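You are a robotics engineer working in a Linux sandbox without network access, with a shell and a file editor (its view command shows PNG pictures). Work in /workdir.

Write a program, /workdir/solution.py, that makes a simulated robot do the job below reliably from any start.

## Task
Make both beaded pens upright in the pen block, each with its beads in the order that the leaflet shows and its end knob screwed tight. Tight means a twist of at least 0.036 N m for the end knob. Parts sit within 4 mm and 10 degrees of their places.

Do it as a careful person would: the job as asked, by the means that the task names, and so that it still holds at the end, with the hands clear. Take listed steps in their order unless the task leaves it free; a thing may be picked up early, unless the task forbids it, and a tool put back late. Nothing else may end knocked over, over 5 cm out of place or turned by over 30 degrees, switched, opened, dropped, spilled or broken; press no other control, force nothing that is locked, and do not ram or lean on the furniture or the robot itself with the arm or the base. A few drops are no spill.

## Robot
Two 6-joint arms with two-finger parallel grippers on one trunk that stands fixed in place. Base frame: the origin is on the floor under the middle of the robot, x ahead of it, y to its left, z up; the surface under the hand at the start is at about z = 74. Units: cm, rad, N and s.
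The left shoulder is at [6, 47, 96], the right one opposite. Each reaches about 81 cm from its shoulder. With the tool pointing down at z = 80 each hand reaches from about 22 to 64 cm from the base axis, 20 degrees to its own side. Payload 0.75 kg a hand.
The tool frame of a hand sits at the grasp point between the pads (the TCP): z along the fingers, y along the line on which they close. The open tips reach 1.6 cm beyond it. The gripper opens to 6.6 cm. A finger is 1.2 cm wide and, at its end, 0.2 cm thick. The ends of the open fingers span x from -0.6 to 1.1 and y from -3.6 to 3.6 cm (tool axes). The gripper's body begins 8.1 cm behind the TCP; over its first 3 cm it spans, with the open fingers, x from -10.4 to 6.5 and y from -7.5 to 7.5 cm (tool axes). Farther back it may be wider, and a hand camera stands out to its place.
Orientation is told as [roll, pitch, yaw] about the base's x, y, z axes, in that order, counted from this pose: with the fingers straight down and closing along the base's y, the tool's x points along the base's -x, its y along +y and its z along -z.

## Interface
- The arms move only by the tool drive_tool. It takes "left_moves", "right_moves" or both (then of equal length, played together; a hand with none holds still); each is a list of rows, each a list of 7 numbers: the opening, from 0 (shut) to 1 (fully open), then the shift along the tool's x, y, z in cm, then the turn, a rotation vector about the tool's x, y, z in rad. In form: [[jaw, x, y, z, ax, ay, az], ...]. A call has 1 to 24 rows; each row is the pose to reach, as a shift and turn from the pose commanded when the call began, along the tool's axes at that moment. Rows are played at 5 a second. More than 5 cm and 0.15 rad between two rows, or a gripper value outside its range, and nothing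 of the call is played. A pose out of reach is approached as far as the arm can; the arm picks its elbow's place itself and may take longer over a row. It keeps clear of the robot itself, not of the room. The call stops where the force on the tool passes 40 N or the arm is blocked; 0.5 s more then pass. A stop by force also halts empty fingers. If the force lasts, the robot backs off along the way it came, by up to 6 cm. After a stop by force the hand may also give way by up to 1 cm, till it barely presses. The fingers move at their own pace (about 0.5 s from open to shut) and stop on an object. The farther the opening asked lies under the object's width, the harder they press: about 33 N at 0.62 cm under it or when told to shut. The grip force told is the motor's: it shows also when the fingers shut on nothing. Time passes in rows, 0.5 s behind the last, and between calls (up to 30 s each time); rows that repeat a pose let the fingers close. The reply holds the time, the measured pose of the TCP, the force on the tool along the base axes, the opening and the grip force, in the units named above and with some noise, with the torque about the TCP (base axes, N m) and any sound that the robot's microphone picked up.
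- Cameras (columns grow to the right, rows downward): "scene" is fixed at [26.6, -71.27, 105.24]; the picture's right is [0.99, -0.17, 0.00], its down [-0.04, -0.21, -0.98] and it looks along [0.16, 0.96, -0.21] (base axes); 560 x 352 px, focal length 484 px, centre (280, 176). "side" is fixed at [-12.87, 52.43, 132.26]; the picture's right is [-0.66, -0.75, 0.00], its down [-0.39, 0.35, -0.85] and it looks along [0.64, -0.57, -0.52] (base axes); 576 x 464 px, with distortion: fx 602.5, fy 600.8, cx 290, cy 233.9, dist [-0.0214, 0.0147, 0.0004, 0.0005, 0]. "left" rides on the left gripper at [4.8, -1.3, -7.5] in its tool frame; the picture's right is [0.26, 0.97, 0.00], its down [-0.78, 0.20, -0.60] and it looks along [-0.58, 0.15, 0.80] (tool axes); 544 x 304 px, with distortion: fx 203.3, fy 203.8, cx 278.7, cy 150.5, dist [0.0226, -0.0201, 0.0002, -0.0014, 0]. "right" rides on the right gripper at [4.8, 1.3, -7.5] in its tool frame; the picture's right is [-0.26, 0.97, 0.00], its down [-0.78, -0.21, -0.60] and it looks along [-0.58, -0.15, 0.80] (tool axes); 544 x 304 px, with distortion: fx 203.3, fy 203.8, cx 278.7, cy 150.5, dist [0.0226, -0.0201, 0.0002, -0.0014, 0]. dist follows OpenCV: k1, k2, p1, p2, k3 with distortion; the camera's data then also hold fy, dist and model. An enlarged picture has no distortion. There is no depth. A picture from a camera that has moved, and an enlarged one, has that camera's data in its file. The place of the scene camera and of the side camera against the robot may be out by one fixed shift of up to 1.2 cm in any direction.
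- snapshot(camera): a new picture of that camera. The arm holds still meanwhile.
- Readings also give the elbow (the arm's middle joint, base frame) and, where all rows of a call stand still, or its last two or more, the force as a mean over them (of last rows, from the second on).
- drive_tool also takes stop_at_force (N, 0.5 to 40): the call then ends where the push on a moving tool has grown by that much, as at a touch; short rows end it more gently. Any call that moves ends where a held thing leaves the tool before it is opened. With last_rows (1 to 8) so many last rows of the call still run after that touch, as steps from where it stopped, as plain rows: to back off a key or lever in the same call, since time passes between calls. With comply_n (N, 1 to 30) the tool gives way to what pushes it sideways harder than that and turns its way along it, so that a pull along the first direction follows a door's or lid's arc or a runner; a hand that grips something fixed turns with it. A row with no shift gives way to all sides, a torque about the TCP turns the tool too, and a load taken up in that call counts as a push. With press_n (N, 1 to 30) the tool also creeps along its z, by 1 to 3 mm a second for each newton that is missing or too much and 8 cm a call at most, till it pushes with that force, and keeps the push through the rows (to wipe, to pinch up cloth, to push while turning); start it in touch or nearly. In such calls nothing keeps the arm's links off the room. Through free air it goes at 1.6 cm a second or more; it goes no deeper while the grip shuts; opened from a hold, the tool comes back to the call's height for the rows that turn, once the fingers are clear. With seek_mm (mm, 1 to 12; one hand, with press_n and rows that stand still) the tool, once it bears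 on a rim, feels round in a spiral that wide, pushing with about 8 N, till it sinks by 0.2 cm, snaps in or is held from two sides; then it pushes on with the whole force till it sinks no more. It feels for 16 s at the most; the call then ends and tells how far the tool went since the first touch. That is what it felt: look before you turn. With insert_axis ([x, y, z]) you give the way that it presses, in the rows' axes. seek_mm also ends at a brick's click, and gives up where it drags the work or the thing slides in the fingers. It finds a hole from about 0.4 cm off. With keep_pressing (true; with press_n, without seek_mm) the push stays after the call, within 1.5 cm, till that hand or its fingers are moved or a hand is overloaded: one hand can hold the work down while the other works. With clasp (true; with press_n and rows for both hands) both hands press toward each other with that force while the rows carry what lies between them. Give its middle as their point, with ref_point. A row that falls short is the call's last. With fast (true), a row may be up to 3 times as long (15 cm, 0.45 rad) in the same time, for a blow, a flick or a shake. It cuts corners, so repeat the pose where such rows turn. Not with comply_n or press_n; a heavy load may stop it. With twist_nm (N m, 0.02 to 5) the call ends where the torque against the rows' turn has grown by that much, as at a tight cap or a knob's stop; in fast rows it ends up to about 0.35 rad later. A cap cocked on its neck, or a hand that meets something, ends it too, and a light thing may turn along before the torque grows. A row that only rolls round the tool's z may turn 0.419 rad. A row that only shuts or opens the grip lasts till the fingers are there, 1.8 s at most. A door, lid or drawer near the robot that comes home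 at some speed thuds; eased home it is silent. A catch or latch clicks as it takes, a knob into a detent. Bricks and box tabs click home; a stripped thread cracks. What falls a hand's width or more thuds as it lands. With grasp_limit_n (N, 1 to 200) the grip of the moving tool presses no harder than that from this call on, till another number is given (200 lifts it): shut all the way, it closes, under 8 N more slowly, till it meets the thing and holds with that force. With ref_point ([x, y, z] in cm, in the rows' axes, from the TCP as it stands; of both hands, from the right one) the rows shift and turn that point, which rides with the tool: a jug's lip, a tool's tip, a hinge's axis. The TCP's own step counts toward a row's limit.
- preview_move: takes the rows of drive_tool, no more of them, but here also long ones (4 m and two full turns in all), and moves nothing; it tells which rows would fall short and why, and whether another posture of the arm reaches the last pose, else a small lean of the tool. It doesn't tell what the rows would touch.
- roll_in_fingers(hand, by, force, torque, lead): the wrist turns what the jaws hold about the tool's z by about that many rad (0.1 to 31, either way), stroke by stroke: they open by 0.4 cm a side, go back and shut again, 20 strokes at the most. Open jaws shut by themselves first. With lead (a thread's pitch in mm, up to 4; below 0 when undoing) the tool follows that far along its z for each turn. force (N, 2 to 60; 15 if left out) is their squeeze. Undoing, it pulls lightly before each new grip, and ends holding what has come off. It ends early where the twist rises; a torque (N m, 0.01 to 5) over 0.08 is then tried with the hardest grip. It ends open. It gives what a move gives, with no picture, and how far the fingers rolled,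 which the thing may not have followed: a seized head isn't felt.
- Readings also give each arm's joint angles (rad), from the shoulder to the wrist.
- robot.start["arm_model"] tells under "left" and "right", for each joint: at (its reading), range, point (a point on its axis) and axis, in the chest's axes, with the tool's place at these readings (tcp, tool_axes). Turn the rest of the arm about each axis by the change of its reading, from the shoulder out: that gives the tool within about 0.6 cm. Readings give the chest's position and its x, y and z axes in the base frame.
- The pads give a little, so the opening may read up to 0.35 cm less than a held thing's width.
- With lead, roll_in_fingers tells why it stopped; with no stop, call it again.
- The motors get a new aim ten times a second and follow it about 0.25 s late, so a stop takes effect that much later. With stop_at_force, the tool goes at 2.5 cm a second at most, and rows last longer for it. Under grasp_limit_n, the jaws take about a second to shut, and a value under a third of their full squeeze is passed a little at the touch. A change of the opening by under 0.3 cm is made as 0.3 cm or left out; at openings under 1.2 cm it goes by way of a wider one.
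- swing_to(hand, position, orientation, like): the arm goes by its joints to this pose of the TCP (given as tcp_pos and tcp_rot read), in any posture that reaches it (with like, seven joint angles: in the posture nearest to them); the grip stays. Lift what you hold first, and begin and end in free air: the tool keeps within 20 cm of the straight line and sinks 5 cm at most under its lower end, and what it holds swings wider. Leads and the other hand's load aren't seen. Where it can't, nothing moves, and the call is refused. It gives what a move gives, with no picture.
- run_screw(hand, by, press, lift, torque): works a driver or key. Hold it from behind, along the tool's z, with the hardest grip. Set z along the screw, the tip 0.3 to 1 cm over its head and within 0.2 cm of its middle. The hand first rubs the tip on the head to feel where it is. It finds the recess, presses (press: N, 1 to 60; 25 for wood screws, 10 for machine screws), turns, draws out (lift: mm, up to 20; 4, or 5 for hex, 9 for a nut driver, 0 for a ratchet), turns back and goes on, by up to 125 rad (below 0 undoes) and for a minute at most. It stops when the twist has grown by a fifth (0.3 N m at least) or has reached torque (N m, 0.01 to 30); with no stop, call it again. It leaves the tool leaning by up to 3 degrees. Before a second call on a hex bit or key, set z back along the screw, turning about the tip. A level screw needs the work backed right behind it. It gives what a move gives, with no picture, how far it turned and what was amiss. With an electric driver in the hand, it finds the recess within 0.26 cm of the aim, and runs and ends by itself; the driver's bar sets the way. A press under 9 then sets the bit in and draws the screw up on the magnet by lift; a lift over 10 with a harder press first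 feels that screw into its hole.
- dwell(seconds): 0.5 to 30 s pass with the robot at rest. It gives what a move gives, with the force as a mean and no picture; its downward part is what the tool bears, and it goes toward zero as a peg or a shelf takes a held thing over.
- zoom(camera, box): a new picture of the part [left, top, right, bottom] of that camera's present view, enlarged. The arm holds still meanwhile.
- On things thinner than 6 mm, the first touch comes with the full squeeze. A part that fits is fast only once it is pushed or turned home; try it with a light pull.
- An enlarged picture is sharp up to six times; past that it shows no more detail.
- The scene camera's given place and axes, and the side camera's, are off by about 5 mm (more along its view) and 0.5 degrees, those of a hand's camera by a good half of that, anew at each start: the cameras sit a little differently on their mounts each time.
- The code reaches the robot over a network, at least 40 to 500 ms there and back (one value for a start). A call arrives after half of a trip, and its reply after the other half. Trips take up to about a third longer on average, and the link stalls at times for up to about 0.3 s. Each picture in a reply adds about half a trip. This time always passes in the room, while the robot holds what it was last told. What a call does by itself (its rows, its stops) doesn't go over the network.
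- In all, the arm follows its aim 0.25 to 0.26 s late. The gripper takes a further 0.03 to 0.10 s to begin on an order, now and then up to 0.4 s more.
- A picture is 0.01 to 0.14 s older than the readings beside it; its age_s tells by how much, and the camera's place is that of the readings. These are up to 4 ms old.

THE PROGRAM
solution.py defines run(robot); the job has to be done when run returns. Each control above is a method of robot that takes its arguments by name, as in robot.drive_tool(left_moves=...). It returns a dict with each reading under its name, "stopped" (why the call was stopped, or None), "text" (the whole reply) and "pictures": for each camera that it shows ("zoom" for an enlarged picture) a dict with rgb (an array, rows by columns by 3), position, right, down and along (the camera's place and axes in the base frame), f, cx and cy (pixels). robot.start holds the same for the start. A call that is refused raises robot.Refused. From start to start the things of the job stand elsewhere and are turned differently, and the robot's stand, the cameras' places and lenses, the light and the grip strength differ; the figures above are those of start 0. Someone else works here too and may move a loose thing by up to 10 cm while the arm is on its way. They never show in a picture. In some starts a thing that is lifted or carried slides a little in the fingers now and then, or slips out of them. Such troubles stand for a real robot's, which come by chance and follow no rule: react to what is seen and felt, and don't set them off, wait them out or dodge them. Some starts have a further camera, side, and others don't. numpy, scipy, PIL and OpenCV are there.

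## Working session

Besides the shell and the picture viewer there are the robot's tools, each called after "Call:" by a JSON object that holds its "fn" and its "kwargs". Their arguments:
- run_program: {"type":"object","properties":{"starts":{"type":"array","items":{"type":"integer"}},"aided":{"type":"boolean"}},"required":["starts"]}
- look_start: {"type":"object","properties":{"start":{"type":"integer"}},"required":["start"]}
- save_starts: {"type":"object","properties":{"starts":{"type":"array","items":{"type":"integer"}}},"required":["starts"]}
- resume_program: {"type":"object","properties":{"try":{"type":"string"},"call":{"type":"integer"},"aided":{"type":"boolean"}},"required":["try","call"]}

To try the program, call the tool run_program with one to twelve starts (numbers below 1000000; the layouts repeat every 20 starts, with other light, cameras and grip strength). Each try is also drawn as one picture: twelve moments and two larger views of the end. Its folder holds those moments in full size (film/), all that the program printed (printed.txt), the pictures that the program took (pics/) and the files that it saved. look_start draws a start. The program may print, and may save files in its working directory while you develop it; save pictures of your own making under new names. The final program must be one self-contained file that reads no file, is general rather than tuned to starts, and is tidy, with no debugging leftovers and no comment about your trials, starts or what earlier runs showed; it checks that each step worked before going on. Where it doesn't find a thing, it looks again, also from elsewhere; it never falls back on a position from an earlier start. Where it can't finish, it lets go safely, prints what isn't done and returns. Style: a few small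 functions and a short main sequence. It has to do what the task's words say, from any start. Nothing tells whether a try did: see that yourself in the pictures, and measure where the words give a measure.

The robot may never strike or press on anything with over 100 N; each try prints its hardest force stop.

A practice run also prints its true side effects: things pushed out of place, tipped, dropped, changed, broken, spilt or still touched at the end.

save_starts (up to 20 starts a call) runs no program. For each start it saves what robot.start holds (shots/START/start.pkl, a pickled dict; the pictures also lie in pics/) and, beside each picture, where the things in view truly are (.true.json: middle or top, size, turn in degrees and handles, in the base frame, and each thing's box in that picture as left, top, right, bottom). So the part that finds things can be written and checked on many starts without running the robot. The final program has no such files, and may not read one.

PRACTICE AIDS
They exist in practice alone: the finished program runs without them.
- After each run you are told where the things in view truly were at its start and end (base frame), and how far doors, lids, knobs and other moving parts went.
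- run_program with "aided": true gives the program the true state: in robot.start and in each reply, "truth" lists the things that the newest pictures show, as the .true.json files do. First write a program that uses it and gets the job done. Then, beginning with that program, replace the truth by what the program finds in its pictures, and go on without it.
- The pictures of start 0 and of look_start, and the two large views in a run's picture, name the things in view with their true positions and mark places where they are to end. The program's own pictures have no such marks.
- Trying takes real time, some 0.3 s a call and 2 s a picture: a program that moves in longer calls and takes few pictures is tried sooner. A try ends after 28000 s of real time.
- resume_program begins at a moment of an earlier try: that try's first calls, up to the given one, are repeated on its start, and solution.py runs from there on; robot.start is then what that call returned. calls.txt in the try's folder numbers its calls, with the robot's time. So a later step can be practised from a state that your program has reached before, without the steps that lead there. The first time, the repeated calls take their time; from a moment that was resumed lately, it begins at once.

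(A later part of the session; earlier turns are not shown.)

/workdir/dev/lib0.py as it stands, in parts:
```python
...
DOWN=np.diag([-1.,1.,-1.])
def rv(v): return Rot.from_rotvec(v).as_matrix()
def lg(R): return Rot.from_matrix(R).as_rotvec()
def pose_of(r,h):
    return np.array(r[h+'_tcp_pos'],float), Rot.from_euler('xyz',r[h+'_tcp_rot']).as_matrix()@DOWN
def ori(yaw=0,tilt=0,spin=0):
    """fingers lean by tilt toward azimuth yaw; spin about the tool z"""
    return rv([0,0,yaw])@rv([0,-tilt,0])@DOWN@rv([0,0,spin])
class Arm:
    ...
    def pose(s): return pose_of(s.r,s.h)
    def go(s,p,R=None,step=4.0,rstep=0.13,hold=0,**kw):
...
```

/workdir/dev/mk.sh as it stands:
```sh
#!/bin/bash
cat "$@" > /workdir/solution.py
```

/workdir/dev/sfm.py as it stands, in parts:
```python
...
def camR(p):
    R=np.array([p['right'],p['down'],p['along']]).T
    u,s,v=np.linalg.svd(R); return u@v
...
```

```bash
cd /workdir; export OMP_NUM_THREADS=1 OPENBLAS_NUM_THREADS=1; (python3 dev/sfm.py runs/005_start6 & python3 dev/sfm.py runs/005_start12; wait); cat > dev/fit.py <<'E'
import sys,pickle,numpy as np
sys.path.insert(0,'dev')
from sfm import *
JI=[0,1,3,4,5,6]
def chain(m,q):
    """returns joint points, axes, tcp, R (base frame)"""
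    R=np.eye(3);t=np.zeros(3);P=[];A=[];F=[]
    for k,j in enumerate(JI):
        p=np.array(m['point'][j])+[0,0,96];a=np.array(m['axis'][j]);a=a/np.linalg.norm(a)
        P.append(R@p+t);A.append(R@a)
        r=rv(a*(q[k]-m['at'][j]));t=R@(p-r@p)+t;R=R@r
    return np.array(P),np.array(A),R@(np.array(m['tcp'])+[0,0,96])+t,R@np.array(m['tool_axes']).T
def load(d,h):
    D=pickle.load(open(d+'/log.pkl','rb'));Rs,cs,cnt,X=pickle.load(open(d+'/sfm.pkl','rb'));out=[]
    m=D['start']['arm_model'][h];qp=np.array(m['at'])[JI]
    for v,e in enumerate(D['log']):
        if e['h']!=h: continue
        q=np.array(e['r'][h+'_joint angles'])[JI];P,A,p,R=chain(m,q)
        R0=camR(e['pic']);c0=np.array(e['pic']['position'])
        coms=[(P[1]+P[2])/2,(P[2]+P[4])/2,P[4]+R[:,2]*9+R[:,0]*-0.5];ms=[0.8,0.8,1.0]
        tau=np.array([sum(ms[i]*np.cross(coms[i]-P[k],[0,0,-9.81])@A[k] for i in range(3) if i>=[0,0,1,2,2,2][k]) for k in range(6)])/100
        tp,tR=pose_of(e['r'],h)
        if cnt[v]>60: out.append(dict(q=q,dq=q-qp,P=P,A=A,p=p,R=R,c0=c0,tau=tau,w=lg(Rs[v]@R0.T),dc=cs[v]-c0,cnt=cnt[v],fk=tp-p,r=e['r']))
        qp=q
    return out
def cols(o):
    tw=lambda a,p:np.r_[a,np.cross(a,o['c0']-p)]
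    J=np.array([tw(o['A'][k],o['P'][k]) for k in range(6)]).T
    B=np.array([tw(a,o['P'][0]) for a in np.eye(3)[:2]]+[np.r_[0,0,0,a] for a in np.eye(3)]).T
    C=np.array([tw(a,o['c0']) for a in o['R'].T]+[np.r_[0,0,0,a] for a in o['R'].T]).T
    return J,B,C
if __name__=='__main__':
  for d in('runs/005_start1','runs/005_start6','runs/005_start12'):
    for h in('right','left'):
        O=load(d,h);W=np.r_[[1/0.002]*3,[1/0.06]*3]
        print(d,h,len(O),'fk err',np.abs([o['fk'] for o in O]).max(0))
        for name in('off','off+cam','off+cam+base','off+cam+tau','off+cam+tau+dir','off+cam+tau+sgn','off+cam+tau+sgn+dir','off+cam+tau+sgn+dir+base','off+cam+tau+sgn+dir+gain'):
            Ms=[];ys=[]
            for o in O:
                J,B,C=cols(o);M=[J]
                if 'cam' in name: M.append(C)
                if 'base' in name: M.append(B)
                if 'tau' in name: M.append(J*o['tau'])
                if 'sgn' in name: M.append(J*np.tanh(o['tau']/0.02))
                if 'dir' in name: M.append(J*np.sign(o['dq']))
                if 'gain' in name: M.append(J*o['q'])
                Ms.append(np.hstack(M)*W[:,None]);ys.append(np.r_[o['w'],o['dc']]*W)
            M=np.vstack(Ms);y=np.concatenate(ys);x=np.linalg.solve(M.T@M+np.diag([1/.05**2]*6+([1/.01**2]*3+[1/.3**2]*3 if 'cam' in name else [])+[1/.05**2]*(M.shape[1]-6-6*('cam' in name)) ),M.T@y) if 'base' not in name else np.linalg.solve(M.T@M+np.eye(M.shape[1])*10,M.T@y)
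            r=(y-M@x).reshape(-1,6)/W
            print('  %-28s'%name,np.degrees(r[:,:3].std(0)),r[:,3:].std(0))
            if name=='off+cam+tau+sgn+dir': print(np.degrees(x).reshape(-1,6)*np.array([[1]*6,[1,1,1]+[np.pi/180]*3]+[[1]*6]*3))
E
python3 dev/fit.py
```

```text
0 1508 10180 med err 0.2638525046523448 bead 0 0
0 1849 12316 med err 0.2934116899746755 bead 0 0
1 1612 11102 med err 0.2582283985106871 bead 173 0.16109391559119254
2 1609 11220 med err 0.2424623914524164 bead 167 0.15603140740398752
1 1934 12856 med err 0.28170788579124595 bead 125 0.25589895718376293
2 1923 12897 med err 0.25929287655702826 bead 126 0.259529511115624
runs/005_start1 right 34 fk err [0.06 0.05 0.1 ]
  off                          [0.27 0.17 0.25] [0.1  0.21 0.15]
  off+cam                      [0.14 0.09 0.07] [0.06 0.1  0.09]
  off+cam+base                 [0.03 0.05 0.03] [0.03 0.03 0.03]
  off+cam+tau                  [0.15 0.1  0.06] [0.06 0.11 0.06]
  off+cam+tau+dir              [0.13 0.1  0.06] [0.06 0.11 0.06]
  off+cam+tau+sgn              [0.14 0.1  0.06] [0.06 0.11 0.06]
  off+cam+tau+sgn+dir          [0.13 0.1  0.06] [0.06 0.11 0.06]
[[-0.5   0.45 -0.5  -0.08  2.05 -2.28]
 [-0.36  0.37 -0.1  -0.39 -0.1   0.03]
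 [ 0.   -0.04  0.01  0.    0.08 -0.04]
 [ 0.    0.45 -0.5  -0.09  0.07 -0.  ]
 [-0.01 -0.02  0.02 -0.03  0.07 -0.  ]]
  off+cam+tau+sgn+dir+base     [0.03 0.05 0.03] [0.03 0.03 0.03]
  off+cam+tau+sgn+dir+gain     [0.12 0.1  0.07] [0.07 0.09 0.06]
runs/005_start1 left 36 fk err [0.06 0.07 0.09]
  off                          [0.09 0.1  0.07] [0.1  0.1  0.07]
  off+cam                      [0.07 0.05 0.07] [0.04 0.05 0.08]
  off+cam+base                 [0.02 0.04 0.04] [0.03 0.03 0.04]
  off+cam+tau                  [0.07 0.05 0.06] [0.04 0.05 0.07]
  off+cam+tau+dir              [0.06 0.06 0.06] [0.04 0.05 0.07]
  off+cam+tau+sgn              [0.07 0.06 0.06] [0.04 0.05 0.07]
  off+cam+tau+sgn+dir          [0.06 0.06 0.06] [0.04 0.05 0.07]
[[-0.91 -0.63  0.44  3.23 -1.08  2.52]
 [-0.11  0.23 -0.16  0.06  0.16  0.3 ]
 [ 0.    0.06 -0.07 -0.05 -0.25 -0.06]
 [ 0.   -0.63  0.44 -0.03 -0.41  0.  ]
 [ 0.   -0.01  0.   -0.   -0.02 -0.01]]
  off+cam+tau+sgn+dir+base     [0.03 0.04 0.04] [0.03 0.03 0.04]
  off+cam+tau+sgn+dir+gain     [0.06 0.06 0.07] [0.03 0.04 0.06]
runs/005_start6 right 34 fk err [0.09 0.06 0.09]
  off                          [0.09 0.1  0.03] [0.16 0.32 0.19]
  off+cam                      [0.12 0.12 0.03] [0.11 0.04 0.06]
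  off+cam+base                 [0.05 0.05 0.03] [0.03 0.03 0.04]
  off+cam+tau                  [0.11 0.12 0.04] [0.11 0.03 0.05]
  off+cam+tau+dir              [0.1  0.12 0.06] [0.1  0.04 0.05]
  off+cam+tau+sgn              [0.1  0.12 0.04] [0.11 0.03 0.05]
  off+cam+tau+sgn+dir          [0.1  0.12 0.06] [0.1  0.04 0.05]
[[-1.79 -0.41 -0.    4.48 -0.02  2.  ]
 [ 0.02  0.03  0.23  0.59  0.11 -0.42]
 [ 0.    0.01  0.17 -0.18 -0.11  0.06]
 [ 0.   -0.41 -0.   -0.03 -0.   -0.02]
 [ 0.04 -0.01 -0.02 -0.02  0.02  0.01]]
  off+cam+tau+sgn+dir+base     [0.04 0.05 0.03] [0.03 0.03 0.04]
  off+cam+tau+sgn+dir+gain     [0.1  0.12 0.07] [0.08 0.05 0.05]
runs/005_start6 left 36 fk err [0.08 0.07 0.08]
  off                          [0.11 0.14 0.07] [0.06 0.06 0.05]
  off+cam                      [0.04 0.06 0.06] [0.05 0.04 0.04]
  off+cam+base                 [0.03 0.05 0.03] [0.04 0.03 0.03]
  off+cam+tau                  [0.04 0.07 0.05] [0.05 0.04 0.04]
  off+cam+tau+dir              [0.04 0.07 0.05] [0.05 0.04 0.04]
  off+cam+tau+sgn              [0.04 0.07 0.05] [0.05 0.04 0.04]
  off+cam+tau+sgn+dir          [0.04 0.07 0.05] [0.05 0.04 0.04]
[[-0.4  -0.35  0.13  1.55  0.01  1.45]
 [-0.11  0.3  -0.05  0.01 -0.02  0.28]
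 [ 0.    0.02  0.03  0.3  -0.05 -0.03]
 [ 0.   -0.35  0.13 -0.02 -0.41  0.03]
 [ 0.   -0.01  0.01  0.    0.01 -0.  ]]
  off+cam+tau+sgn+dir+base     [0.03 0.05 0.03] [0.04 0.03 0.03]
  off+cam+tau+sgn+dir+gain     [0.04 0.06 0.06] [0.05 0.03 0.04]
runs/005_start12 right 32 fk err [0.07 0.05 0.07]
  off                          [0.21 0.14 0.15] [0.13 0.07 0.05]
  off+cam                      [0.19 0.13 0.07] [0.12 0.08 0.06]
  off+cam+base                 [0.04 0.07 0.04] [0.04 0.03 0.04]
  off+cam+tau                  [0.17 0.15 0.07] [0.12 0.08 0.05]
  off+cam+tau+dir              [0.16 0.15 0.07] [0.11 0.09 0.05]
  off+cam+tau+sgn              [0.16 0.15 0.07] [0.12 0.08 0.05]
  off+cam+tau+sgn+dir          [0.15 0.15 0.08] [0.11 0.09 0.05]
[[-1.62  0.02 -0.27  3.62  1.35 -1.35]
 [-0.27  0.13 -0.09 -0.02 -0.04 -0.09]
 [ 0.   -0.01  0.06  0.56 -0.14  0.01]
 [ 0.    0.02 -0.27 -0.1   0.07 -0.01]
 [ 0.02 -0.03 -0.02 -0.    0.06 -0.01]]
  off+cam+tau+sgn+dir+base     [0.04 0.07 0.03] [0.04 0.03 0.04]
  off+cam+tau+sgn+dir+gain     [0.13 0.15 0.08] [0.11 0.09 0.06]
runs/005_start12 left 35 fk err [0.05 0.05 0.08]
  off                          [0.07 0.08 0.06] [0.07 0.05 0.04]
  off+cam                      [0.05 0.06 0.05] [0.02 0.04 0.04]
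  off+cam+base                 [0.04 0.05 0.04] [0.03 0.03 0.04]
  off+cam+tau                  [0.04 0.07 0.04] [0.02 0.04 0.03]
  off+cam+tau+dir              [0.04 0.07 0.04] [0.03 0.04 0.03]
  off+cam+tau+sgn              [0.04 0.07 0.04] [0.02 0.04 0.03]
  off+cam+tau+sgn+dir          [0.04 0.07 0.04] [0.03 0.04 0.03]
[[-0.25  0.13 -0.44  0.49  0.53  3.19]
 [-0.03  0.12 -0.2   0.06  0.11 -0.14]
 [ 0.   -0.02  0.1   0.18 -0.19 -0.03]
 [ 0.    0.13 -0.44  0.   -0.05  0.04]
 [-0.01 -0.01 -0.01 -0.01 -0.01 -0.01]]
  off+cam+tau+sgn+dir+base     [0.04 0.05 0.03] [0.03 0.03 0.03]
  off+cam+tau+sgn+dir+gain     [0.04 0.07 0.04] [0.03 0.03 0.03]
```

```bash
cd /workdir
cat > dev/an2.py <<'E'
import sys; sys.path.insert(0,'dev')
from fit import *
def ik(m,q,p,R):
    q=q.copy()
    for _ in range(8):
        P,A,p1,R1=chain(m,q);J=np.array([np.r_[A[k],np.cross(A[k],p1-P[k])] for k in range(6)]).T
        q+=np.linalg.solve(J,np.r_[lg(R@R1.T),p-p1])
    return q
if __name__=='__main__':
  for d in('runs/005_start1','runs/005_start6','runs/005_start12'):
    D=pickle.load(open(d+'/log.pkl','rb'))
    for h in('right','left'):
        O=load(d,h);W=np.r_[[1/0.0007]*3,[1/0.03]*3]
        Ms=[];ys=[]
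        for o in O:
            J,B,C=cols(o);Ms.append(np.hstack([J,C,B,J*o['tau']])*W[:,None]);ys.append(np.r_[o['w'],o['dc']]*W)
        M=np.vstack(Ms);y=np.concatenate(ys)
        sig=np.r_[[.05]*6,[.006]*3,[.3]*3,[.03]*2,[.5]*3,[0.003]*6]
        x=np.linalg.solve(M.T@M+np.diag(1/sig**2),M.T@y);r=(y-M@x).reshape(-1,6)/W
        print(d,h,'off',np.degrees(x[:6]),'cam',np.degrees(x[6:9]),x[9:12],'base',np.degrees(x[12:14]),x[14:17],'tau',np.degrees(x[17:]),np.degrees(r[:,:3].std(0)),r[:,3:].std(0))
        m=D['start']['arm_model'][h];qp=np.array(m['at'])[JI];rows=[]
        for e in D['log']:
            if e['h']!=h: continue
            q=np.array(e['r'][h+'_joint angles'])[JI];qm=ik(m,q,*pose_of(e['r'],h));qc=ik(m,q,e['cp'],e['cR'])
            rows.append(np.r_[qm-qc,q-qp]);qp=q
        rows=np.array(rows)
        for k in range(6):
            a=rows[rows[:,6+k]>0.05,k]*1e3;b=rows[rows[:,6+k]<-0.05,k]*1e3
            print('   j%d up %.1f+-%.1f  down %.1f+-%.1f'%(k,np.median(a),a.std(),np.median(b),b.std()),end='')
        print()
E
python3 dev/an2.py
cat > dev/e2.py <<'E'
def run(robot):
    a=Arm(robot,'right');log=[];t0=time.time()
    def rec(tag): log.append((tag,a.cp,a.cR,a.r['time'],a.pose(),a.r['right_ft_force'],a.r['right_joint angles']))
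    p0=np.array([45,-10,92.]);R=ori(0.7,0.6,0)
    a.go(p0,R);rec('go')
    for i in range(5): a.r=robot.dwell(seconds=0.5*2**i);rec('dwell')
    for ax in range(3):
        d=np.eye(3)[ax]
        for k in [1,2,3,4,5,6,5,4,3,2,1,0,-1,-2,-3,-4,-2,0]:
            a.go(p0+d*k*0.1,R);rec('step')
    for tg in ([47,-8,93],[44,-9,90],[44.2,-9,90],[44.2,-9.1,90.1]):
        tg=np.array(tg,float);a.go(a.cp+tg-a.pose()[0],R);rec('new')
        for i in range(6):
            p,Rm=a.pose();a.go(a.cp+tg-p,R@Rm.T@a.cR);rec('int')
    print(time.time()-t0)
    pickle.dump(dict(log=log,start=robot.start),open('log.pkl','wb'))
E
dev/mk.sh dev/lib0.py dev/e2.py
```

```text
runs/005_start1 right off [ 0.02  0.01 -0.2  -0.31  2.06 -1.8 ] cam [-0.21  0.23 -0.03] [-0.31 -0.04  0.02] base [0.1  0.18] [0.59 0.   0.02] tau [ 0.   -0.    0.02  0.02 -0.08 -0.08] [0.03 0.05 0.03] [0.03 0.03 0.03]
   j0 up -1.4+-1.4  down -0.3+-3.3   j1 up -7.3+-5.0  down 11.7+-4.9   j2 up -0.5+-5.6  down 7.3+-7.0   j3 up -0.7+-4.3  down 1.9+-4.2   j4 up -2.8+-5.3  down 0.3+-4.5   j5 up -3.0+-5.6  down 3.0+-4.2
runs/005_start1 left off [-0.96 -0.53 -0.04  2.96 -1.58  2.61] cam [-0.2   0.17 -0.08] [0.06 0.15 0.35] base [0.03 0.46] [-0.32  0.18  0.25] tau [ 0.    0.01  0.01 -0.22 -0.07 -0.03] [0.03 0.04 0.04] [0.03 0.03 0.04]
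   j0 up -0.3+-2.1  down 1.0+-2.8   j1 up -3.9+-3.1  down 16.6+-3.7   j2 up -9.8+-4.2  down 2.6+-7.0   j3 up 2.0+-14.9  down 6.6+-3.8   j4 up 1.9+-5.8  down 4.2+-5.0   j5 up -4.6+-10.5  down 0.6+-4.8
runs/005_start6 right off [-1.33  0.14 -0.09  4.39  0.13  2.6 ] cam [0.12 0.04 0.06] [ 0.57  0.16 -0.54] base [ 0.52 -0.42] [ 0.25 -0.37 -0.14] tau [ 0.    0.01  0.1   0.   -0.17  0.02] [0.04 0.04 0.03] [0.03 0.03 0.04]
   j0 up -2.5+-4.7  down 2.6+-2.8   j1 up -5.6+-7.0  down 12.8+-6.1   j2 up -4.0+-7.6  down 3.4+-14.0   j3 up -1.5+-4.2  down 5.7+-4.6   j4 up -1.0+-9.0  down 2.6+-4.3   j5 up -3.3+-7.5  down -0.4+-4.3
runs/005_start6 left off [-0.3  -0.28 -0.29  1.37 -0.23  1.56] cam [-0.2   0.32 -0.05] [ 0.   -0.05  0.23] base [-0.09  0.23] [-0.12  0.2  -0.07] tau [ 0.    0.    0.02 -0.01  0.    0.01] [0.03 0.05 0.03] [0.04 0.03 0.03]
   j0 up 1.4+-3.0  down 0.5+-3.4   j1 up -7.2+-3.8  down 15.7+-4.0   j2 up -7.4+-6.2  down 10.3+-7.0   j3 up -3.8+-8.7  down 0.6+-4.3   j4 up 1.8+-5.3  down 2.3+-3.7   j5 up -1.3+-7.3  down 5.4+-6.0
runs/005_start12 right off [-0.9  -0.04 -0.23  3.33  1.38 -0.67] cam [-0.02  0.07 -0.02] [ 0.03  0.07 -0.08] base [0.25 0.23] [ 0.48 -0.36  0.09] tau [ 0.    0.    0.03  0.16 -0.22 -0.02] [0.03 0.07 0.03] [0.04 0.03 0.04]
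   j0 up -1.6+-2.1  down 0.6+-3.8   j1 up -8.1+-5.7  down 12.1+-8.5   j2 up -5.4+-4.1  down 6.8+-9.3   j3 up -1.9+-5.3  down 1.1+-3.6   j4 up -0.9+-6.6  down 3.1+-4.9   j5 up -4.0+-5.6  down 0.8+-4.3
runs/005_start12 left off [-0.16  0.04 -0.51  0.37  0.56  3.38] cam [-0.1   0.13 -0.12] [ 0.07  0.12 -0.19] base [-0.25  0.02] [ 0.09 -0.08 -0.18] tau [ 0.    0.    0.03  0.09 -0.1   0.  ] [0.03 0.04 0.04] [0.03 0.03 0.04]
   j0 up 1.2+-4.0  down 2.1+-3.0   j1 up -7.3+-4.1  down 15.6+-6.3   j2 up -2.5+-7.5  down 7.4+-6.5   j3 up -4.1+-3.7  down 1.2+-4.6   j4 up -2.7+-3.9  down 1.6+-4.0   j5 up -1.4+-5.5  down 4.5+-6.5
```

Call:
{"fn": "run_program", "kwargs": {"starts": [1]}}

```text
start 1: the program ran to its end; ended at 116 s after 88 calls; force stops 0; side effects: none; picture: runs/006_start1/film.png
truly, at the start (base frame, cm): pen block middle [49.6, -1.6, 75.9], turned -84.0 degrees; round bead middle [41.9, -14.0, 74.8], turned 128.0 degrees; spacer bead middle [40.9, -17.4, 75.8], turned -90.0 degrees; large bead middle [62.0, -18.5, 75.0], turned -34.0 degrees; faceted bead middle [58.2, -4.6, 74.7], turned 36.0 degrees; round bead middle [28.5, -23.0, 74.7], turned -114.0 degrees; pen blank middle [42.1, 21.0, 76.2], turned -84.0 degrees; faceted bead middle [57.6, -8.7, 74.7], turned -86.0 degrees; round bead middle [35.5, -23.1, 76.0], turned 95.0 degrees; large bead middle [38.1, -7.5, 75.0], turned -3.0 degrees; spacer bead middle [50.9, -17.4, 75.8], turned -90.0 degrees; round bead middle [63.7, -25.9, 74.7], turned -79.0 degrees; pen blank middle [42.7, 15.5, 76.2], turned -84.0 degrees; end knob middle [30.8, -10.9, 74.7], turned -61.0 degrees; end knob middle [35.3, -1.7, 74.7], turned 40.0 degrees; bead board middle [45.9, -20.0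, 74.9], turned -90.0 degrees
truly, at the end (base frame, cm): pen block middle [49.6, -1.6, 75.9], turned -84.0 degrees; round bead middle [41.9, -14.0, 74.8], turned 128.0 degrees; spacer bead middle [40.9, -17.4, 75.8], turned -90.0 degrees; large bead middle [62.0, -18.5, 75.0], turned -34.0 degrees; faceted bead middle [58.2, -4.6, 74.7], turned 36.0 degrees; round bead middle [28.5, -23.0, 74.7], turned -114.0 degrees; pen blank middle [42.1, 21.0, 76.2], turned -84.0 degrees; faceted bead middle [57.6, -8.7, 74.7], turned -86.0 degrees; round bead middle [35.5, -23.1, 76.0], turned 95.0 degrees; large bead middle [38.1, -7.5, 75.0], turned -3.0 degrees; spacer bead middle [50.9, -17.4, 75.8], turned -90.0 degrees; round bead middle [63.7, -25.9, 74.7], turned -79.0 degrees; pen blank middle [42.7, 15.5, 76.2], turned -84.0 degrees; end knob middle [30.8, -10.9, 74.7], turned -61.0 degrees; end knob middle [35.3, -1.7, 74.7], turned 40.0 degrees; bead board middle [45.9, -20.0, 74.9], turned -90.0 degrees
111.13813424110413
```

```bash
cd /workdir; cat > dev/an3.py <<'E'
import sys; sys.path.insert(0,'dev')
from an2 import *
np.set_printoptions(precision=2,suppress=True,linewidth=200,sign=' ',floatmode='fixed')
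D=pickle.load(open(sys.argv[1]+'/log.pkl','rb'));m=D['start']['arm_model']['right']
q0=None
for tag,cp,cR,t,(p,R),f,q in D['log']:
    q=np.array(q)[JI];qm=ik(m,q,p,R);qc=ik(m,q,cp,cR)
    if q0 is None:q0=qc;p0=cp
    print(tag[:3],int(t),cp-p0,p-p0,np.round((qc-q0)*1e3).astype(int),np.round((qm-qc)*1e3).astype(int),np.round(f).astype(int))
E
python3 dev/an3.py runs/006_start1 | sed 's/  */ /g'
```

```text
go 2 [ 0.00 0.00 0.00] [ 0.11 0.06 0.71] [ 0 0 0 0 0 0] [ -2 -9 -10 7 12 -8] [ 0 0 3]
dwe 3 [ 0.00 0.00 0.00] [ 0.11 0.09 0.67] [ 0 0 0 0 0 0] [-1 -8 -9 8 10 -7] [ 0 1 4]
dwe 5 [ 0.00 0.00 0.00] [ 0.07 0.04 0.64] [ 0 0 0 0 0 0] [-2 -9 -6 8 8 -7] [ 0 2 2]
dwe 8 [ 0.00 0.00 0.00] [ 0.05 0.02 0.57] [ 0 0 0 0 0 0] [-2 -9 -5 8 7 -7] [-2 0 2]
dwe 13 [ 0.00 0.00 0.00] [ 0.04 0.00 0.46] [ 0 0 0 0 0 0] [-2 -7 -4 9 7 -8] [-1 -1 2]
dwe 22 [ 0.00 0.00 0.00] [ 0.04 -0.01 0.37] [ 0 0 0 0 0 0] [-2 -6 -4 9 7 -9] [-1 -2 1]
ste 23 [ 0.10 0.00 0.00] [ 0.04 -0.01 0.36] [-2 2 -3 2 1 -3] [ 0 -8 -1 7 6 -5] [-2 -1 2]
ste 24 [ 0.20 0.00 0.00] [ 0.04 -0.01 0.35] [-3 4 -7 4 2 -6] [ 2 -9 3 3 5 -1] [-3 -2 1]
ste 25 [ 0.30 0.00 0.00] [ 0.06 -0.03 0.34] [ -5 6 -10 6 3 -10] [ 3 -11 6 1 3 1] [-5 -4 1]
ste 26 [ 0.40 0.00 0.00] [ 0.16 -0.06 0.19] [ -7 8 -13 8 4 -13] [ 2 -9 7 0 3 2] [-6 -5 0]
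ste 27 [ 0.50 0.00 0.00] [ 0.22 -0.10 0.11] [ -8 10 -17 10 6 -16] [ 2 -9 10 -1 0 3] [-7 -4 0]
ste 29 [ 0.60 0.00 0.00] [ 0.36 -0.02 0.17] [-10 13 -20 12 7 -19] [ 3 -8 7 1 1 1] [-7 -6 0]
ste 30 [ 0.50 0.00 0.00] [ 0.38 -0.01 0.17] [ -8 10 -17 10 6 -16] [ 0 -5 2 6 3 -5] [-3 -3 0]
ste 31 [ 0.40 0.00 0.00] [ 0.38 -0.01 0.17] [ -7 8 -13 8 4 -13] [-1 -3 -1 5 4 -4] [-1 -2 0]
ste 32 [ 0.30 0.00 0.00] [ 0.39 -0.02 0.16] [ -5 6 -10 6 3 -10] [-2 -1 -4 6 5 -5] [ 3 2 1]
ste 33 [ 0.20 0.00 0.00] [ 0.31 -0.03 0.09] [-3 4 -7 4 2 -6] [-3 1 -5 7 5 -6] [ 4 4 0]
ste 34 [ 0.10 0.00 0.00] [ 0.21 -0.02 0.02] [-2 2 -3 2 1 -3] [-3 2 -6 7 6 -6] [ 5 4 0]
ste 36 [ 0.00 0.00 0.00] [ 0.14 -0.05 -0.10] [ 0 0 0 0 0 0] [-4 5 -6 7 6 -6] [ 5 4 1]
ste 37 [-0.10 0.00 0.00] [ 0.03 -0.07 -0.19] [ 2 -2 3 -2 -1 3] [ -5 6 -6 12 6 -12] [ 5 5 0]
ste 38 [-0.20 0.00 0.00] [-0.02 -0.04 -0.22] [ 3 -4 7 -4 -2 7] [ -5 8 -8 12 6 -12] [ 5 5 1]
ste 39 [-0.30 0.00 0.00] [-0.14 -0.08 -0.35] [ 5 -6 10 -6 -3 10] [-5 10 -7 9 6 -9] [ 6 4 0]
ste 40 [-0.40 0.00 0.00] [-0.28 -0.17 -0.53] [ 7 -8 13 -9 -4 13] [-5 11 -4 8 6 -6] [ 6 6 -1]
ste 41 [-0.20 0.00 0.00] [-0.31 -0.15 -0.53] [ 3 -4 7 -4 -2 7] [-2 7 3 6 4 -5] [ 1 2 -1]
ste 43 [ 0.00 0.00 0.00] [-0.31 -0.15 -0.52] [ 0 0 0 0 0 0] [ 1 2 10 7 0 -7] [ 0 0 -1]
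ste 44 [ 0.00 0.10 0.00] [-0.18 -0.02 -0.33] [ 2 2 -3 -2 1 3] [ 0 1 7 5 -1 -5] [-4 -4 -2]
ste 45 [ 0.00 0.20 0.00] [-0.11 0.07 -0.15] [ 3 4 -7 -3 3 6] [-2 -1 6 9 0 -7] [-5 -6 -2]
ste 46 [ 0.00 0.30 0.00] [-0.09 0.08 -0.13] [ 5 6 -10 -5 4 9] [-3 -3 7 5 0 -3] [-5 -5 -1]
ste 47 [ 0.00 0.40 0.00] [-0.01 0.18 0.01] [ 7 8 -13 -7 5 11] [-4 -4 6 5 0 -3] [-6 -6 -1]
ste 48 [ 0.00 0.50 0.00] [-0.06 0.32 0.11] [ 8 10 -16 -9 7 14] [-3 -7 7 10 -1 -8] [-6 -5 0]
ste 49 [ 0.00 0.60 0.00] [ 0.03 0.40 0.13] [ 10 12 -20 -10 8 17] [ -5 -6 4 13 1 -11] [-6 -8 0]
ste 51 [ 0.00 0.50 0.00] [ 0.04 0.42 0.14] [ 8 10 -16 -9 7 14] [-3 -3 0 11 3 -8] [-3 -3 0]
ste 52 [ 0.00 0.40 0.00] [ 0.04 0.42 0.14] [ 7 8 -13 -7 5 11] [-2 -1 -4 9 4 -6] [-1 -2 0]
ste 53 [ 0.00 0.30 0.00] [-0.03 0.39 0.05] [ 5 6 -10 -5 4 9] [ 1 1 -3 3 4 0] [ 3 3 0]
ste 54 [ 0.00 0.20 0.00] [-0.05 0.34 0.01] [ 3 4 -7 -3 3 6] [ 2 3 -6 3 6 -1] [ 4 5 1]
ste 55 [ 0.00 0.10 0.00] [-0.05 0.27 -0.07] [ 2 2 -3 -2 1 3] [ 3 4 -6 2 4 0] [ 4 4 1]
ste 56 [ 0.00 0.00 0.00] [-0.08 0.21 -0.14] [ 0 0 0 0 0 0] [ 4 6 -7 1 6 2] [ 5 4 1]
ste 57 [ 0.00 -0.10 0.00] [-0.05 -0.02 -0.30] [-2 -2 3 2 -1 -3] [ 0 7 -4 8 4 -8] [ 5 5 -1]
ste 58 [ 0.00 -0.20 0.00] [-0.06 -0.04 -0.31] [-3 -4 6 4 -3 -6] [ 2 10 -8 4 8 -1] [ 5 6 0]
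ste 59 [ 0.00 -0.30 0.00] [ 0.01 -0.16 -0.37] [-5 -6 10 5 -4 -9] [ 1 12 -9 5 7 -4] [ 5 5 0]
ste 60 [ 0.00 -0.40 0.00] [-0.04 -0.22 -0.49] [ -7 -8 13 7 -5 -12] [ 2 13 -7 6 3 -5] [ 5 6 -1]
ste 62 [ 0.00 -0.20 0.00] [-0.04 -0.23 -0.49] [-3 -4 6 4 -3 -6] [ -2 9 0 10 1 -11] [ 0 0 -2]
ste 63 [ 0.00 0.00 0.00] [-0.03 -0.19 -0.42] [ 0 0 0 0 0 0] [-4 5 4 10 1 -8] [-4 -4 -4]
ste 64 [ 0.00 0.00 0.10] [-0.05 -0.20 -0.41] [ 0 -1 -1 0 3 -1] [-3 6 4 5 1 -3] [-3 -2 -2]
ste 65 [ 0.00 0.00 0.20] [-0.06 -0.21 -0.40] [ 0 -3 -3 1 6 -1] [-3 8 5 7 0 -7] [ 0 -2 -3]
ste 66 [ 0.00 0.00 0.30] [-0.08 -0.22 -0.39] [ 0 -4 -4 1 9 -2] [-3 9 5 7 0 -7] [-1 -2 -3]
ste 67 [ 0.00 0.00 0.40] [-0.10 -0.21 -0.38] [ 0 -6 -6 2 11 -2] [-3 11 5 7 1 -6] [-1 0 -4]
ste 69 [ 0.00 0.00 0.50] [-0.10 -0.23 -0.32] [ 0 -7 -7 2 14 -3] [-2 11 6 2 0 -1] [-1 -2 -4]
ste 70 [ 0.00 0.00 0.60] [-0.12 -0.25 -0.30] [ 0 -9 -8 3 17 -3] [-2 12 7 3 0 -2] [ 0 1 -5]
ste 71 [ 0.00 0.00 0.50] [-0.09 -0.23 -0.25] [ 0 -7 -7 2 14 -3] [-2 11 3 4 5 -3] [ 1 2 -3]
ste 72 [ 0.00 0.00 0.40] [-0.07 -0.20 -0.21] [ 0 -6 -6 2 11 -2] [-2 9 2 3 6 -3] [ 3 3 -2]
ste 73 [ 0.00 0.00 0.30] [-0.06 -0.18 -0.18] [ 0 -4 -4 1 9 -2] [-3 7 1 8 7 -7] [ 1 1 -1]
ste 74 [ 0.00 0.00 0.20] [-0.04 -0.16 -0.15] [ 0 -3 -3 1 6 -1] [-2 6 -2 6 10 -5] [ 0 -1 0]
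ste 75 [ 0.00 0.00 0.10] [-0.01 -0.13 -0.09] [ 0 -1 -1 0 3 -1] [-2 2 0 4 6 -4] [ 1 1 -1]
ste 76 [ 0.00 0.00 0.00] [ 0.03 -0.09 -0.06] [ 0 0 0 0 0 0] [-2 2 -4 4 9 -4] [ 3 4 0]
ste 77 [ 0.00 0.00 -0.10] [ 0.05 -0.05 -0.09] [ 0 1 1 0 -3 1] [ -3 1 -3 11 4 -10] [ 4 3 2]
ste 78 [ 0.00 0.00 -0.20] [ 0.05 -0.05 -0.12] [ 0 3 3 -1 -6 1] [ -3 -1 -2 10 3 -10] [ 4 3 2]
ste 80 [ 0.00 0.00 -0.30] [ 0.06 -0.03 -0.13] [ 0 5 4 -1 -9 2] [ -3 -2 -3 10 5 -10] [ 3 4 2]
ste 81 [ 0.00 0.00 -0.40] [ 0.04 -0.06 -0.14] [ 0 6 5 -2 -11 2] [ -3 -4 -3 11 6 -11] [ 1 2 3]
ste 82 [ 0.00 0.00 -0.20] [ 0.03 -0.07 -0.16] [ 0 3 3 -1 -6 1] [-3 -2 1 10 0 -9] [ 1 1 0]
ste 83 [ 0.00 0.00 0.00] [-0.01 -0.12 -0.20] [ 0 0 0 0 0 0] [-3 2 2 8 0 -8] [ 1 1 -1]
new 84 [ 2.01 2.12 1.20] [ 1.80 1.78 1.37] [ 2 71 -159 9 88 -10] [ -2 -14 17 -1 -3 1] [-6 -6 1]
int 85 [ 2.21 2.34 0.83] [ 2.12 2.11 1.04] [ 2 85 -168 11 83 -13] [-2 -9 6 4 4 -3] [-7 -6 0]
int 86 [ 2.09 2.23 0.79] [ 2.17 2.16 1.11] [ 3 80 -158 7 76 -9] [-3 -4 -5 6 9 -4] [ 1 1 2]
int 87 [ 1.92 2.07 0.68] [ 2.01 2.01 0.70] [ 4 75 -146 4 71 -8] [-3 1 -4 8 5 -4] [ 4 4 2]
int 89 [ 1.91 2.06 0.98] [ 2.02 1.95 0.65] [ 4 70 -147 2 75 -8] [-3 7 -3 3 4 3] [ 3 3 0]
int 90 [ 1.89 2.11 1.33] [ 1.95 1.96 0.66] [ 4 64 -148 8 76 -14] [-3 12 -2 3 5 -2] [ 2 2 -2]
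int 91 [ 1.94 2.15 1.67] [ 2.03 2.06 0.74] [ 4 59 -150 7 76 -10] [-2 17 -1 -1 -1 0] [ 8 8 -1]
new 92 [-1.09 1.09 -1.07] [-1.07 0.94 -1.99] [ 36 17 13 -49 -26 75] [-3 16 2 5 -4 -5] [ 8 8 -3]
int 94 [-1.02 1.15 -1.08] [-0.94 0.99 -1.91] [ 36 15 23 -58 -49 83] [-4 17 -5 6 8 -5] [ 6 6 -2]
int 95 [-1.08 1.16 -1.17] [-0.97 1.05 -1.98] [ 37 14 30 -59 -60 82] [-3 18 -5 2 3 -3] [ 7 9 -3]
int 96 [-1.11 1.11 -1.19] [-1.01 1.06 -1.98] [ 36 14 29 -56 -56 81] [-3 18 -5 6 1 -6] [ 7 8 -3]
int 97 [-1.10 1.05 -1.21] [-1.02 1.05 -1.97] [ 36 14 29 -59 -53 83] [-2 17 -2 7 -5 -7] [ 6 8 -3]
int 98 [-1.08 1.00 -1.24] [-1.10 0.96 -2.04] [ 36 15 27 -60 -48 84] [ -2 15 0 13 -4 -12] [ 3 5 -4]
int 99 [-0.98 1.04 -1.20] [-1.05 0.92 -2.01] [ 36 17 24 -66 -49 89] [-2 13 4 9 -4 -9] [ 6 4 -2]
new 100 [-0.73 1.12 -1.19] [-1.00 0.99 -1.72] [ 31 26 2 -42 -26 64] [ 2 3 13 -4 -8 4] [-3 -3 -3]
int 101 [-0.53 1.13 -1.47] [-0.78 1.01 -1.54] [ 28 33 5 -43 -42 66] [ 2 -4 6 -1 6 -2] [-6 -5 0]
int 103 [-0.55 1.12 -1.93] [-0.59 1.09 -1.58] [ 28 40 13 -47 -57 72] [ 1 -7 -1 -6 8 7] [-3 -4 3]
int 104 [-0.76 1.03 -2.35] [-0.66 1.19 -1.72] [ 28 43 19 -42 -59 63] [ 0 -8 -7 3 4 -4] [ 0 1 2]
int 105 [-0.90 0.84 -2.63] [-0.84 0.97 -2.06] [ 29 44 25 -51 -55 74] [ 1 -8 -4 3 3 2] [ 1 0 3]
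int 106 [-0.86 0.87 -2.57] [-0.80 0.89 -2.12] [ 29 44 23 -51 -54 68] [ 0 -8 0 -1 1 10] [ 2 2 3]
int 107 [-0.86 0.98 -2.45] [-0.84 0.85 -2.18] [ 30 44 19 -47 -51 61] [-1 -7 3 -3 2 3] [-3 -3 0]
new 108 [-0.82 1.03 -2.17] [-0.89 0.90 -2.18] [ 31 39 20 -50 -55 73] [-2 -2 1 9 8 -7] [ 0 -1 1]
int 109 [-0.73 1.03 -1.89] [-0.85 0.87 -2.15] [ 30 34 20 -55 -57 74] [-1 3 0 7 11 -2] [-5 -4 -2]
int 111 [-0.68 1.06 -1.64] [-0.78 1.01 -2.03] [ 29 29 21 -52 -61 68] [ 1 7 -1 3 6 -4] [ 4 3 -1]
int 112 [-0.70 0.95 -1.51] [-0.81 0.96 -2.14] [ 28 25 22 -49 -56 71] [ 1 11 4 3 -6 -3] [ 5 5 -3]
int 113 [-0.69 0.89 -1.27] [-0.89 0.75 -2.28] [ 27 22 17 -48 -43 70] [ -2 14 10 14 -10 -17] [ 0 1 -5]
int 114 [-0.60 1.04 -0.89] [-0.74 0.65 -2.09] [ 30 19 10 -59 -39 83] [-4 16 8 7 3 -6] [ 0 0 -6]
int 115 [-0.66 1.29 -0.70] [-0.78 0.86 -1.95] [ 32 16 13 -52 -52 73] [-4 19 3 6 13 -5] [ 2 2 -5]
```

```bash
cd /workdir; cat > dev/e3.py <<'E'
def run(robot):
    a=Arm(robot,'right');log=[];t0=time.time()
    def rec(tag): log.append((tag,a.cp,a.cR,a.r['time'],a.pose(),a.r['right_ft_force'],a.r['right_joint angles']))
    p0=np.array([45,-10,92.]);R=ori(0.7,0.6,0)
    a.r=robot.swing_to(hand='right',position=list(p0),orientation=list(Rot.from_matrix(R@DOWN).as_euler('xyz')));a.cp,a.cR=p0,R;rec('swg')
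    for i in range(6): a.go(p0,R);rec('zero')
    up=np.array([0,0,1.])
    for i in range(5):
        a.go(p0+2.5*up,R);a.go(p0,R,step=0.25);rec('slow')
    for i in range(5):
        a.go(p0+2.5*up,R);a.go(p0,R,step=1);rec('fast')
    for i in range(4):
        a.go(p0+2.5*up,R);a.go(p0,R,step=1,hold=6);rec('hold')
    a.go(p0+3*up,R)
    for i in range(20):
        a.go(p0+(3-0.2*i)*up,R);rec('desc')
    for i in range(4):
        a.r=robot.swing_to(hand='right',position=list(p0+[0.1*i,0,0]),orientation=list(Rot.from_matrix(R@DOWN).as_euler('xyz')));a.cp,a.cR=p0+[0.1*i,0,0],R;rec('swg')
    print(time.time()-t0)
    pickle.dump(dict(log=log,start=robot.start),open('log.pkl','wb'))
E
dev/mk.sh dev/lib0.py dev/e3.py; sed -i 's/np.round(f).astype(int))/np.round((q-qc)*1e3).astype(int))/' dev/an3.py
```

```text
(no output)
```

Call:
{"fn": "run_program", "kwargs": {"starts": [1]}}

```text
start 1: the program ran to its end; ended at 86 s after 60 calls; force stops 0; side effects: none; picture: runs/007_start1/film.png
truly, at the start (base frame, cm): pen block middle [49.6, -1.6, 75.9], turned -84.0 degrees; round bead middle [41.9, -14.0, 74.8], turned 128.0 degrees; spacer bead middle [40.9, -17.4, 75.8], turned -90.0 degrees; large bead middle [62.0, -18.5, 75.0], turned -34.0 degrees; faceted bead middle [58.2, -4.6, 74.7], turned 36.0 degrees; round bead middle [28.5, -23.0, 74.7], turned -114.0 degrees; pen blank middle [42.1, 21.0, 76.2], turned -84.0 degrees; faceted bead middle [57.6, -8.7, 74.7], turned -86.0 degrees; round bead middle [35.5, -23.1, 76.0], turned 95.0 degrees; large bead middle [38.1, -7.5, 75.0], turned -3.0 degrees; spacer bead middle [50.9, -17.4, 75.8], turned -90.0 degrees; round bead middle [63.7, -25.9, 74.7], turned -79.0 degrees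; pen blank middle [42.7, 15.5, 76.2], turned -84.0 degrees; end knob middle [30.8, -10.9, 74.7], turned -61.0 degrees; end knob middle [35.3, -1.7, 74.7], turned 40.0 degrees; bead board middle [45.9, -20.0, 74.9], turned -90.0 degrees
truly, at the end (base frame, cm): pen block middle [49.6, -1.6, 75.9], turned -84.0 degrees; round bead middle [41.9, -14.0, 74.8], turned 128.0 degrees; spacer bead middle [40.9, -17.4, 75.8], turned -90.0 degrees; large bead middle [62.0, -18.5, 75.0], turned -34.0 degrees; faceted bead middle [58.2, -4.6, 74.7], turned 36.0 degrees; round bead middle [28.5, -23.0, 74.7], turned -114.0 degrees; pen blank middle [42.1, 21.0, 76.2], turned -84.0 degrees; faceted bead middle [57.6, -8.7, 74.7], turned -86.0 degrees; round bead middle [35.5, -23.1, 76.0], turned 95.0 degrees; large bead middle [38.1, -7.5, 75.0], turned -3.0 degrees; spacer bead middle [50.9, -17.4, 75.8], turned -90.0 degrees; round bead middle [63.7, -25.9, 74.7], turned -79.0 degrees; pen blank middle [42.7, 15.5, 76.2], turned -84.0 degrees; end knob middle [30.8, -10.9, 74.7], turned -61.0 degrees; end knob middle [35.3, -1.7, 74.7], turned 40.0 degrees; bead board middle [45.9, -20.0, 74.9], turned -90.0 degrees
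73.2218828201294
```

```bash
cd /workdir; python3 dev/an3.py runs/007_start1 | sed 's/  */ /g'
```

```text
swg 2 [ 0.00 0.00 0.00] [-0.20 -0.03 -0.44] [ 0 0 0 0 0 0] [ 3 7 0 -2 9 6] [ 2 7 1 -1 9 5]
zer 3 [ 0.00 0.00 0.00] [-0.21 -0.05 -0.49] [ 0 0 0 0 0 0] [ 3 7 1 -2 7 6] [ 2 7 1 -1 7 5]
zer 4 [ 0.00 0.00 0.00] [-0.23 -0.09 -0.51] [ 0 0 0 0 0 0] [ 2 6 4 1 6 1] [ 2 7 3 -1 7 5]
zer 5 [ 0.00 0.00 0.00] [-0.24 -0.10 -0.54] [ 0 0 0 0 0 0] [ 2 6 3 1 8 1] [ 2 7 3 -1 7 5]
zer 6 [ 0.00 0.00 0.00] [-0.25 -0.10 -0.57] [ 0 0 0 0 0 0] [ 3 7 3 -4 7 6] [ 2 7 3 -1 7 3]
zer 7 [ 0.00 0.00 0.00] [-0.25 -0.11 -0.58] [ 0 0 0 0 0 0] [ 3 7 4 -4 7 6] [ 2 7 3 -1 7 3]
zer 8 [ 0.00 0.00 0.00] [-0.26 -0.11 -0.60] [ 0 0 0 0 0 0] [ 3 7 5 -4 6 7] [ 2 7 3 -1 7 3]
slo 13 [ 0.00 0.00 0.00] [-0.16 -0.03 -0.32] [ 0 0 0 0 0 0] [ 3 5 -1 -5 10 4] [ 2 6 -1 -1 10 2]
slo 17 [ 0.00 0.00 0.00] [-0.18 -0.09 -0.36] [ 0 0 0 0 0 0] [ 2 4 1 -5 9 5] [ 2 4 1 -3 9 3]
slo 21 [ 0.00 0.00 0.00] [-0.19 -0.06 -0.42] [ 0 0 0 0 0 0] [ 2 6 1 -2 8 2] [ 2 6 3 -3 7 2]
slo 25 [ 0.00 0.00 0.00] [-0.15 -0.07 -0.34] [ 0 0 0 0 0 0] [ 1 5 -1 2 10 -5] [ 2 6 -1 1 9 -2]
slo 29 [ 0.00 0.00 0.00] [-0.14 -0.11 -0.33] [ 0 0 0 0 0 0] [ 2 4 1 -6 9 6] [ 2 6 -1 -5 9 5]
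fas 31 [ 0.00 0.00 0.00] [-0.15 -0.05 -0.32] [ 0 0 0 0 0 0] [ 1 5 -2 2 11 -4] [ 2 6 -1 1 10 -4]
fas 34 [ 0.00 0.00 0.00] [-0.15 -0.11 -0.43] [ 0 0 0 0 0 0] [ 1 6 1 -4 7 4] [ 2 7 1 -5 7 5]
fas 37 [ 0.00 0.00 0.00] [-0.13 -0.05 -0.29] [ 0 0 0 0 0 0] [ 2 5 -3 -2 12 0] [ 2 6 -2 -1 10 0]
fas 39 [ 0.00 0.00 0.00] [-0.11 -0.06 -0.38] [ 0 0 0 0 0 0] [ 2 7 -2 -6 10 6] [ 2 7 -2 -5 9 3]
fas 42 [ 0.00 0.00 0.00] [-0.09 -0.01 -0.18] [ 0 0 0 0 0 0] [ 2 5 -7 -3 16 1] [ 2 6 -6 -1 14 0]
hol 46 [ 0.00 0.00 0.00] [-0.23 -0.16 -0.41] [ 0 0 0 0 0 0] [ 2 2 6 -3 5 1] [ 2 2 5 -1 7 0]
hol 50 [ 0.00 0.00 0.00] [-0.11 -0.12 -0.37] [ 0 0 0 0 0 0] [ 0 5 0 -1 8 0] [ 2 6 -1 -5 9 3]
hol 54 [ 0.00 0.00 0.00] [-0.17 -0.10 -0.45] [ 0 0 0 0 0 0] [ 1 6 1 0 8 -2] [ 2 6 1 -1 9 0]
hol 57 [ 0.00 0.00 0.00] [-0.15 -0.05 -0.50] [ 0 0 0 0 0 0] [ 2 8 1 -2 4 0] [ 2 9 1 -1 5 0]
des 59 [ 0.00 0.00 3.00] [-0.26 -0.25 0.60] [ 0 -41 -46 12 87 -14] [ 1 38 10 -3 0 1] [ 2 38 11 -6 -1 5]
des 61 [ 0.00 0.00 2.80] [-0.24 -0.23 0.65] [ 0 -39 -43 11 81 -13] [ 1 35 6 -3 4 1] [ 2 35 8 -5 4 4]
des 62 [ 0.00 0.00 2.60] [-0.19 -0.16 0.74] [ 0 -36 -39 10 75 -12] [ 1 32 3 -4 6 1] [ 2 33 2 -4 7 3]
des 63 [ 0.00 0.00 2.40] [-0.13 -0.11 0.81] [ 0 -33 -36 10 69 -11] [ 1 29 -2 -4 9 1] [ 2 28 -1 -4 8 2]
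des 64 [ 0.00 0.00 2.20] [-0.08 -0.06 0.86] [ 0 -31 -33 9 63 -10] [ 0 26 -4 0 9 -3] [ 2 25 -2 -3 10 1]
des 65 [ 0.00 0.00 2.00] [-0.13 -0.05 0.82] [ 0 -28 -30 8 58 -10] [ 1 23 -4 -1 12 -2] [ 2 23 -4 -2 11 0]
des 66 [ 0.00 0.00 1.80] [-0.18 -0.13 0.62] [ 0 -26 -26 8 52 -9] [ 1 20 0 0 10 -2] [ 2 20 1 -2 8 0]
des 68 [ 0.00 0.00 1.60] [-0.20 -0.14 0.55] [ 0 -23 -23 7 46 -8] [ 1 16 3 -2 6 -1] [ 2 17 2 -3 6 1]
des 69 [ 0.00 0.00 1.40] [-0.19 -0.14 0.51] [ 0 -20 -20 6 40 -7] [ 2 13 3 -5 6 4] [ 2 15 0 -2 7 0]
des 70 [ 0.00 0.00 1.20] [-0.16 -0.11 0.50] [ 0 -17 -17 5 34 -6] [ 1 10 2 -3 6 2] [ 2 12 -1 -1 8 1]
des 71 [ 0.00 0.00 1.00] [-0.13 -0.06 0.48] [ 0 -15 -14 4 29 -5] [ 2 9 -2 -3 10 2] [ 2 9 -2 -2 12 0]
des 72 [ 0.00 0.00 0.80] [-0.10 -0.04 0.46] [ 0 -12 -11 4 23 -4] [ 1 7 -4 -1 11 -1] [ 2 6 -4 -2 12 0]
des 73 [ 0.00 0.00 0.60] [-0.15 -0.05 0.30] [ 0 -9 -8 3 17 -3] [ 2 5 -2 -1 12 0] [ 2 5 -1 -1 9 -1]
des 74 [ 0.00 0.00 0.40] [-0.11 -0.02 0.09] [ 0 -6 -6 2 11 -2] [ 2 6 -3 -4 9 3] [ 2 5 -2 0 10 -2]
des 75 [ 0.00 0.00 0.20] [-0.10 -0.03 -0.14] [ 0 -3 -3 1 6 -1] [ 1 6 -2 1 8 -4] [ 2 7 -3 0 9 -3]
des 76 [ 0.00 0.00 0.00] [-0.11 -0.01 -0.35] [ 0 0 0 0 0 0] [ 2 7 -3 -1 10 -1] [ 2 7 -4 1 10 -4]
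des 78 [ 0.00 0.00 -0.20] [-0.09 -0.05 -0.64] [ 0 3 3 -1 -6 1] [ 1 8 -3 -3 9 2] [ 2 8 -2 0 8 -1]
des 79 [ 0.00 0.00 -0.40] [-0.11 -0.07 -0.89] [ 0 6 5 -2 -11 2] [ 1 9 -2 -3 8 2] [ 2 9 -2 -1 10 -2]
des 80 [ 0.00 0.00 -0.60] [-0.14 -0.10 -1.03] [ 0 9 8 -3 -17 3] [ 1 6 1 -1 6 0] [ 0 6 0 -2 6 -1]
des 81 [ 0.00 0.00 -0.80] [-0.10 -0.06 -1.31] [ 0 12 11 -4 -23 4] [ 0 9 -1 2 6 -5] [ 0 8 -1 -1 7 -2]
swg 82 [ 0.00 0.00 0.00] [-0.31 -0.28 -1.51] [ 0 0 0 0 0 0] [ 1 21 11 -1 0 -1] [ 0 21 10 -3 2 2]
swg 83 [ 0.10 0.00 0.00] [-0.30 -0.28 -1.46] [-2 2 -3 2 1 -3] [ 3 19 11 -7 4 6] [ 2 18 11 -5 2 3]
swg 85 [ 0.20 0.00 0.00] [-0.28 -0.25 -1.41] [-3 4 -7 4 2 -6] [ 4 17 12 -4 4 4] [ 4 16 13 -7 3 6]
swg 86 [ 0.30 0.00 0.00] [-0.17 -0.24 -1.33] [ -5 6 -10 6 3 -10] [ 4 15 13 -8 2 5] [ 5 14 15 -7 2 6]
```

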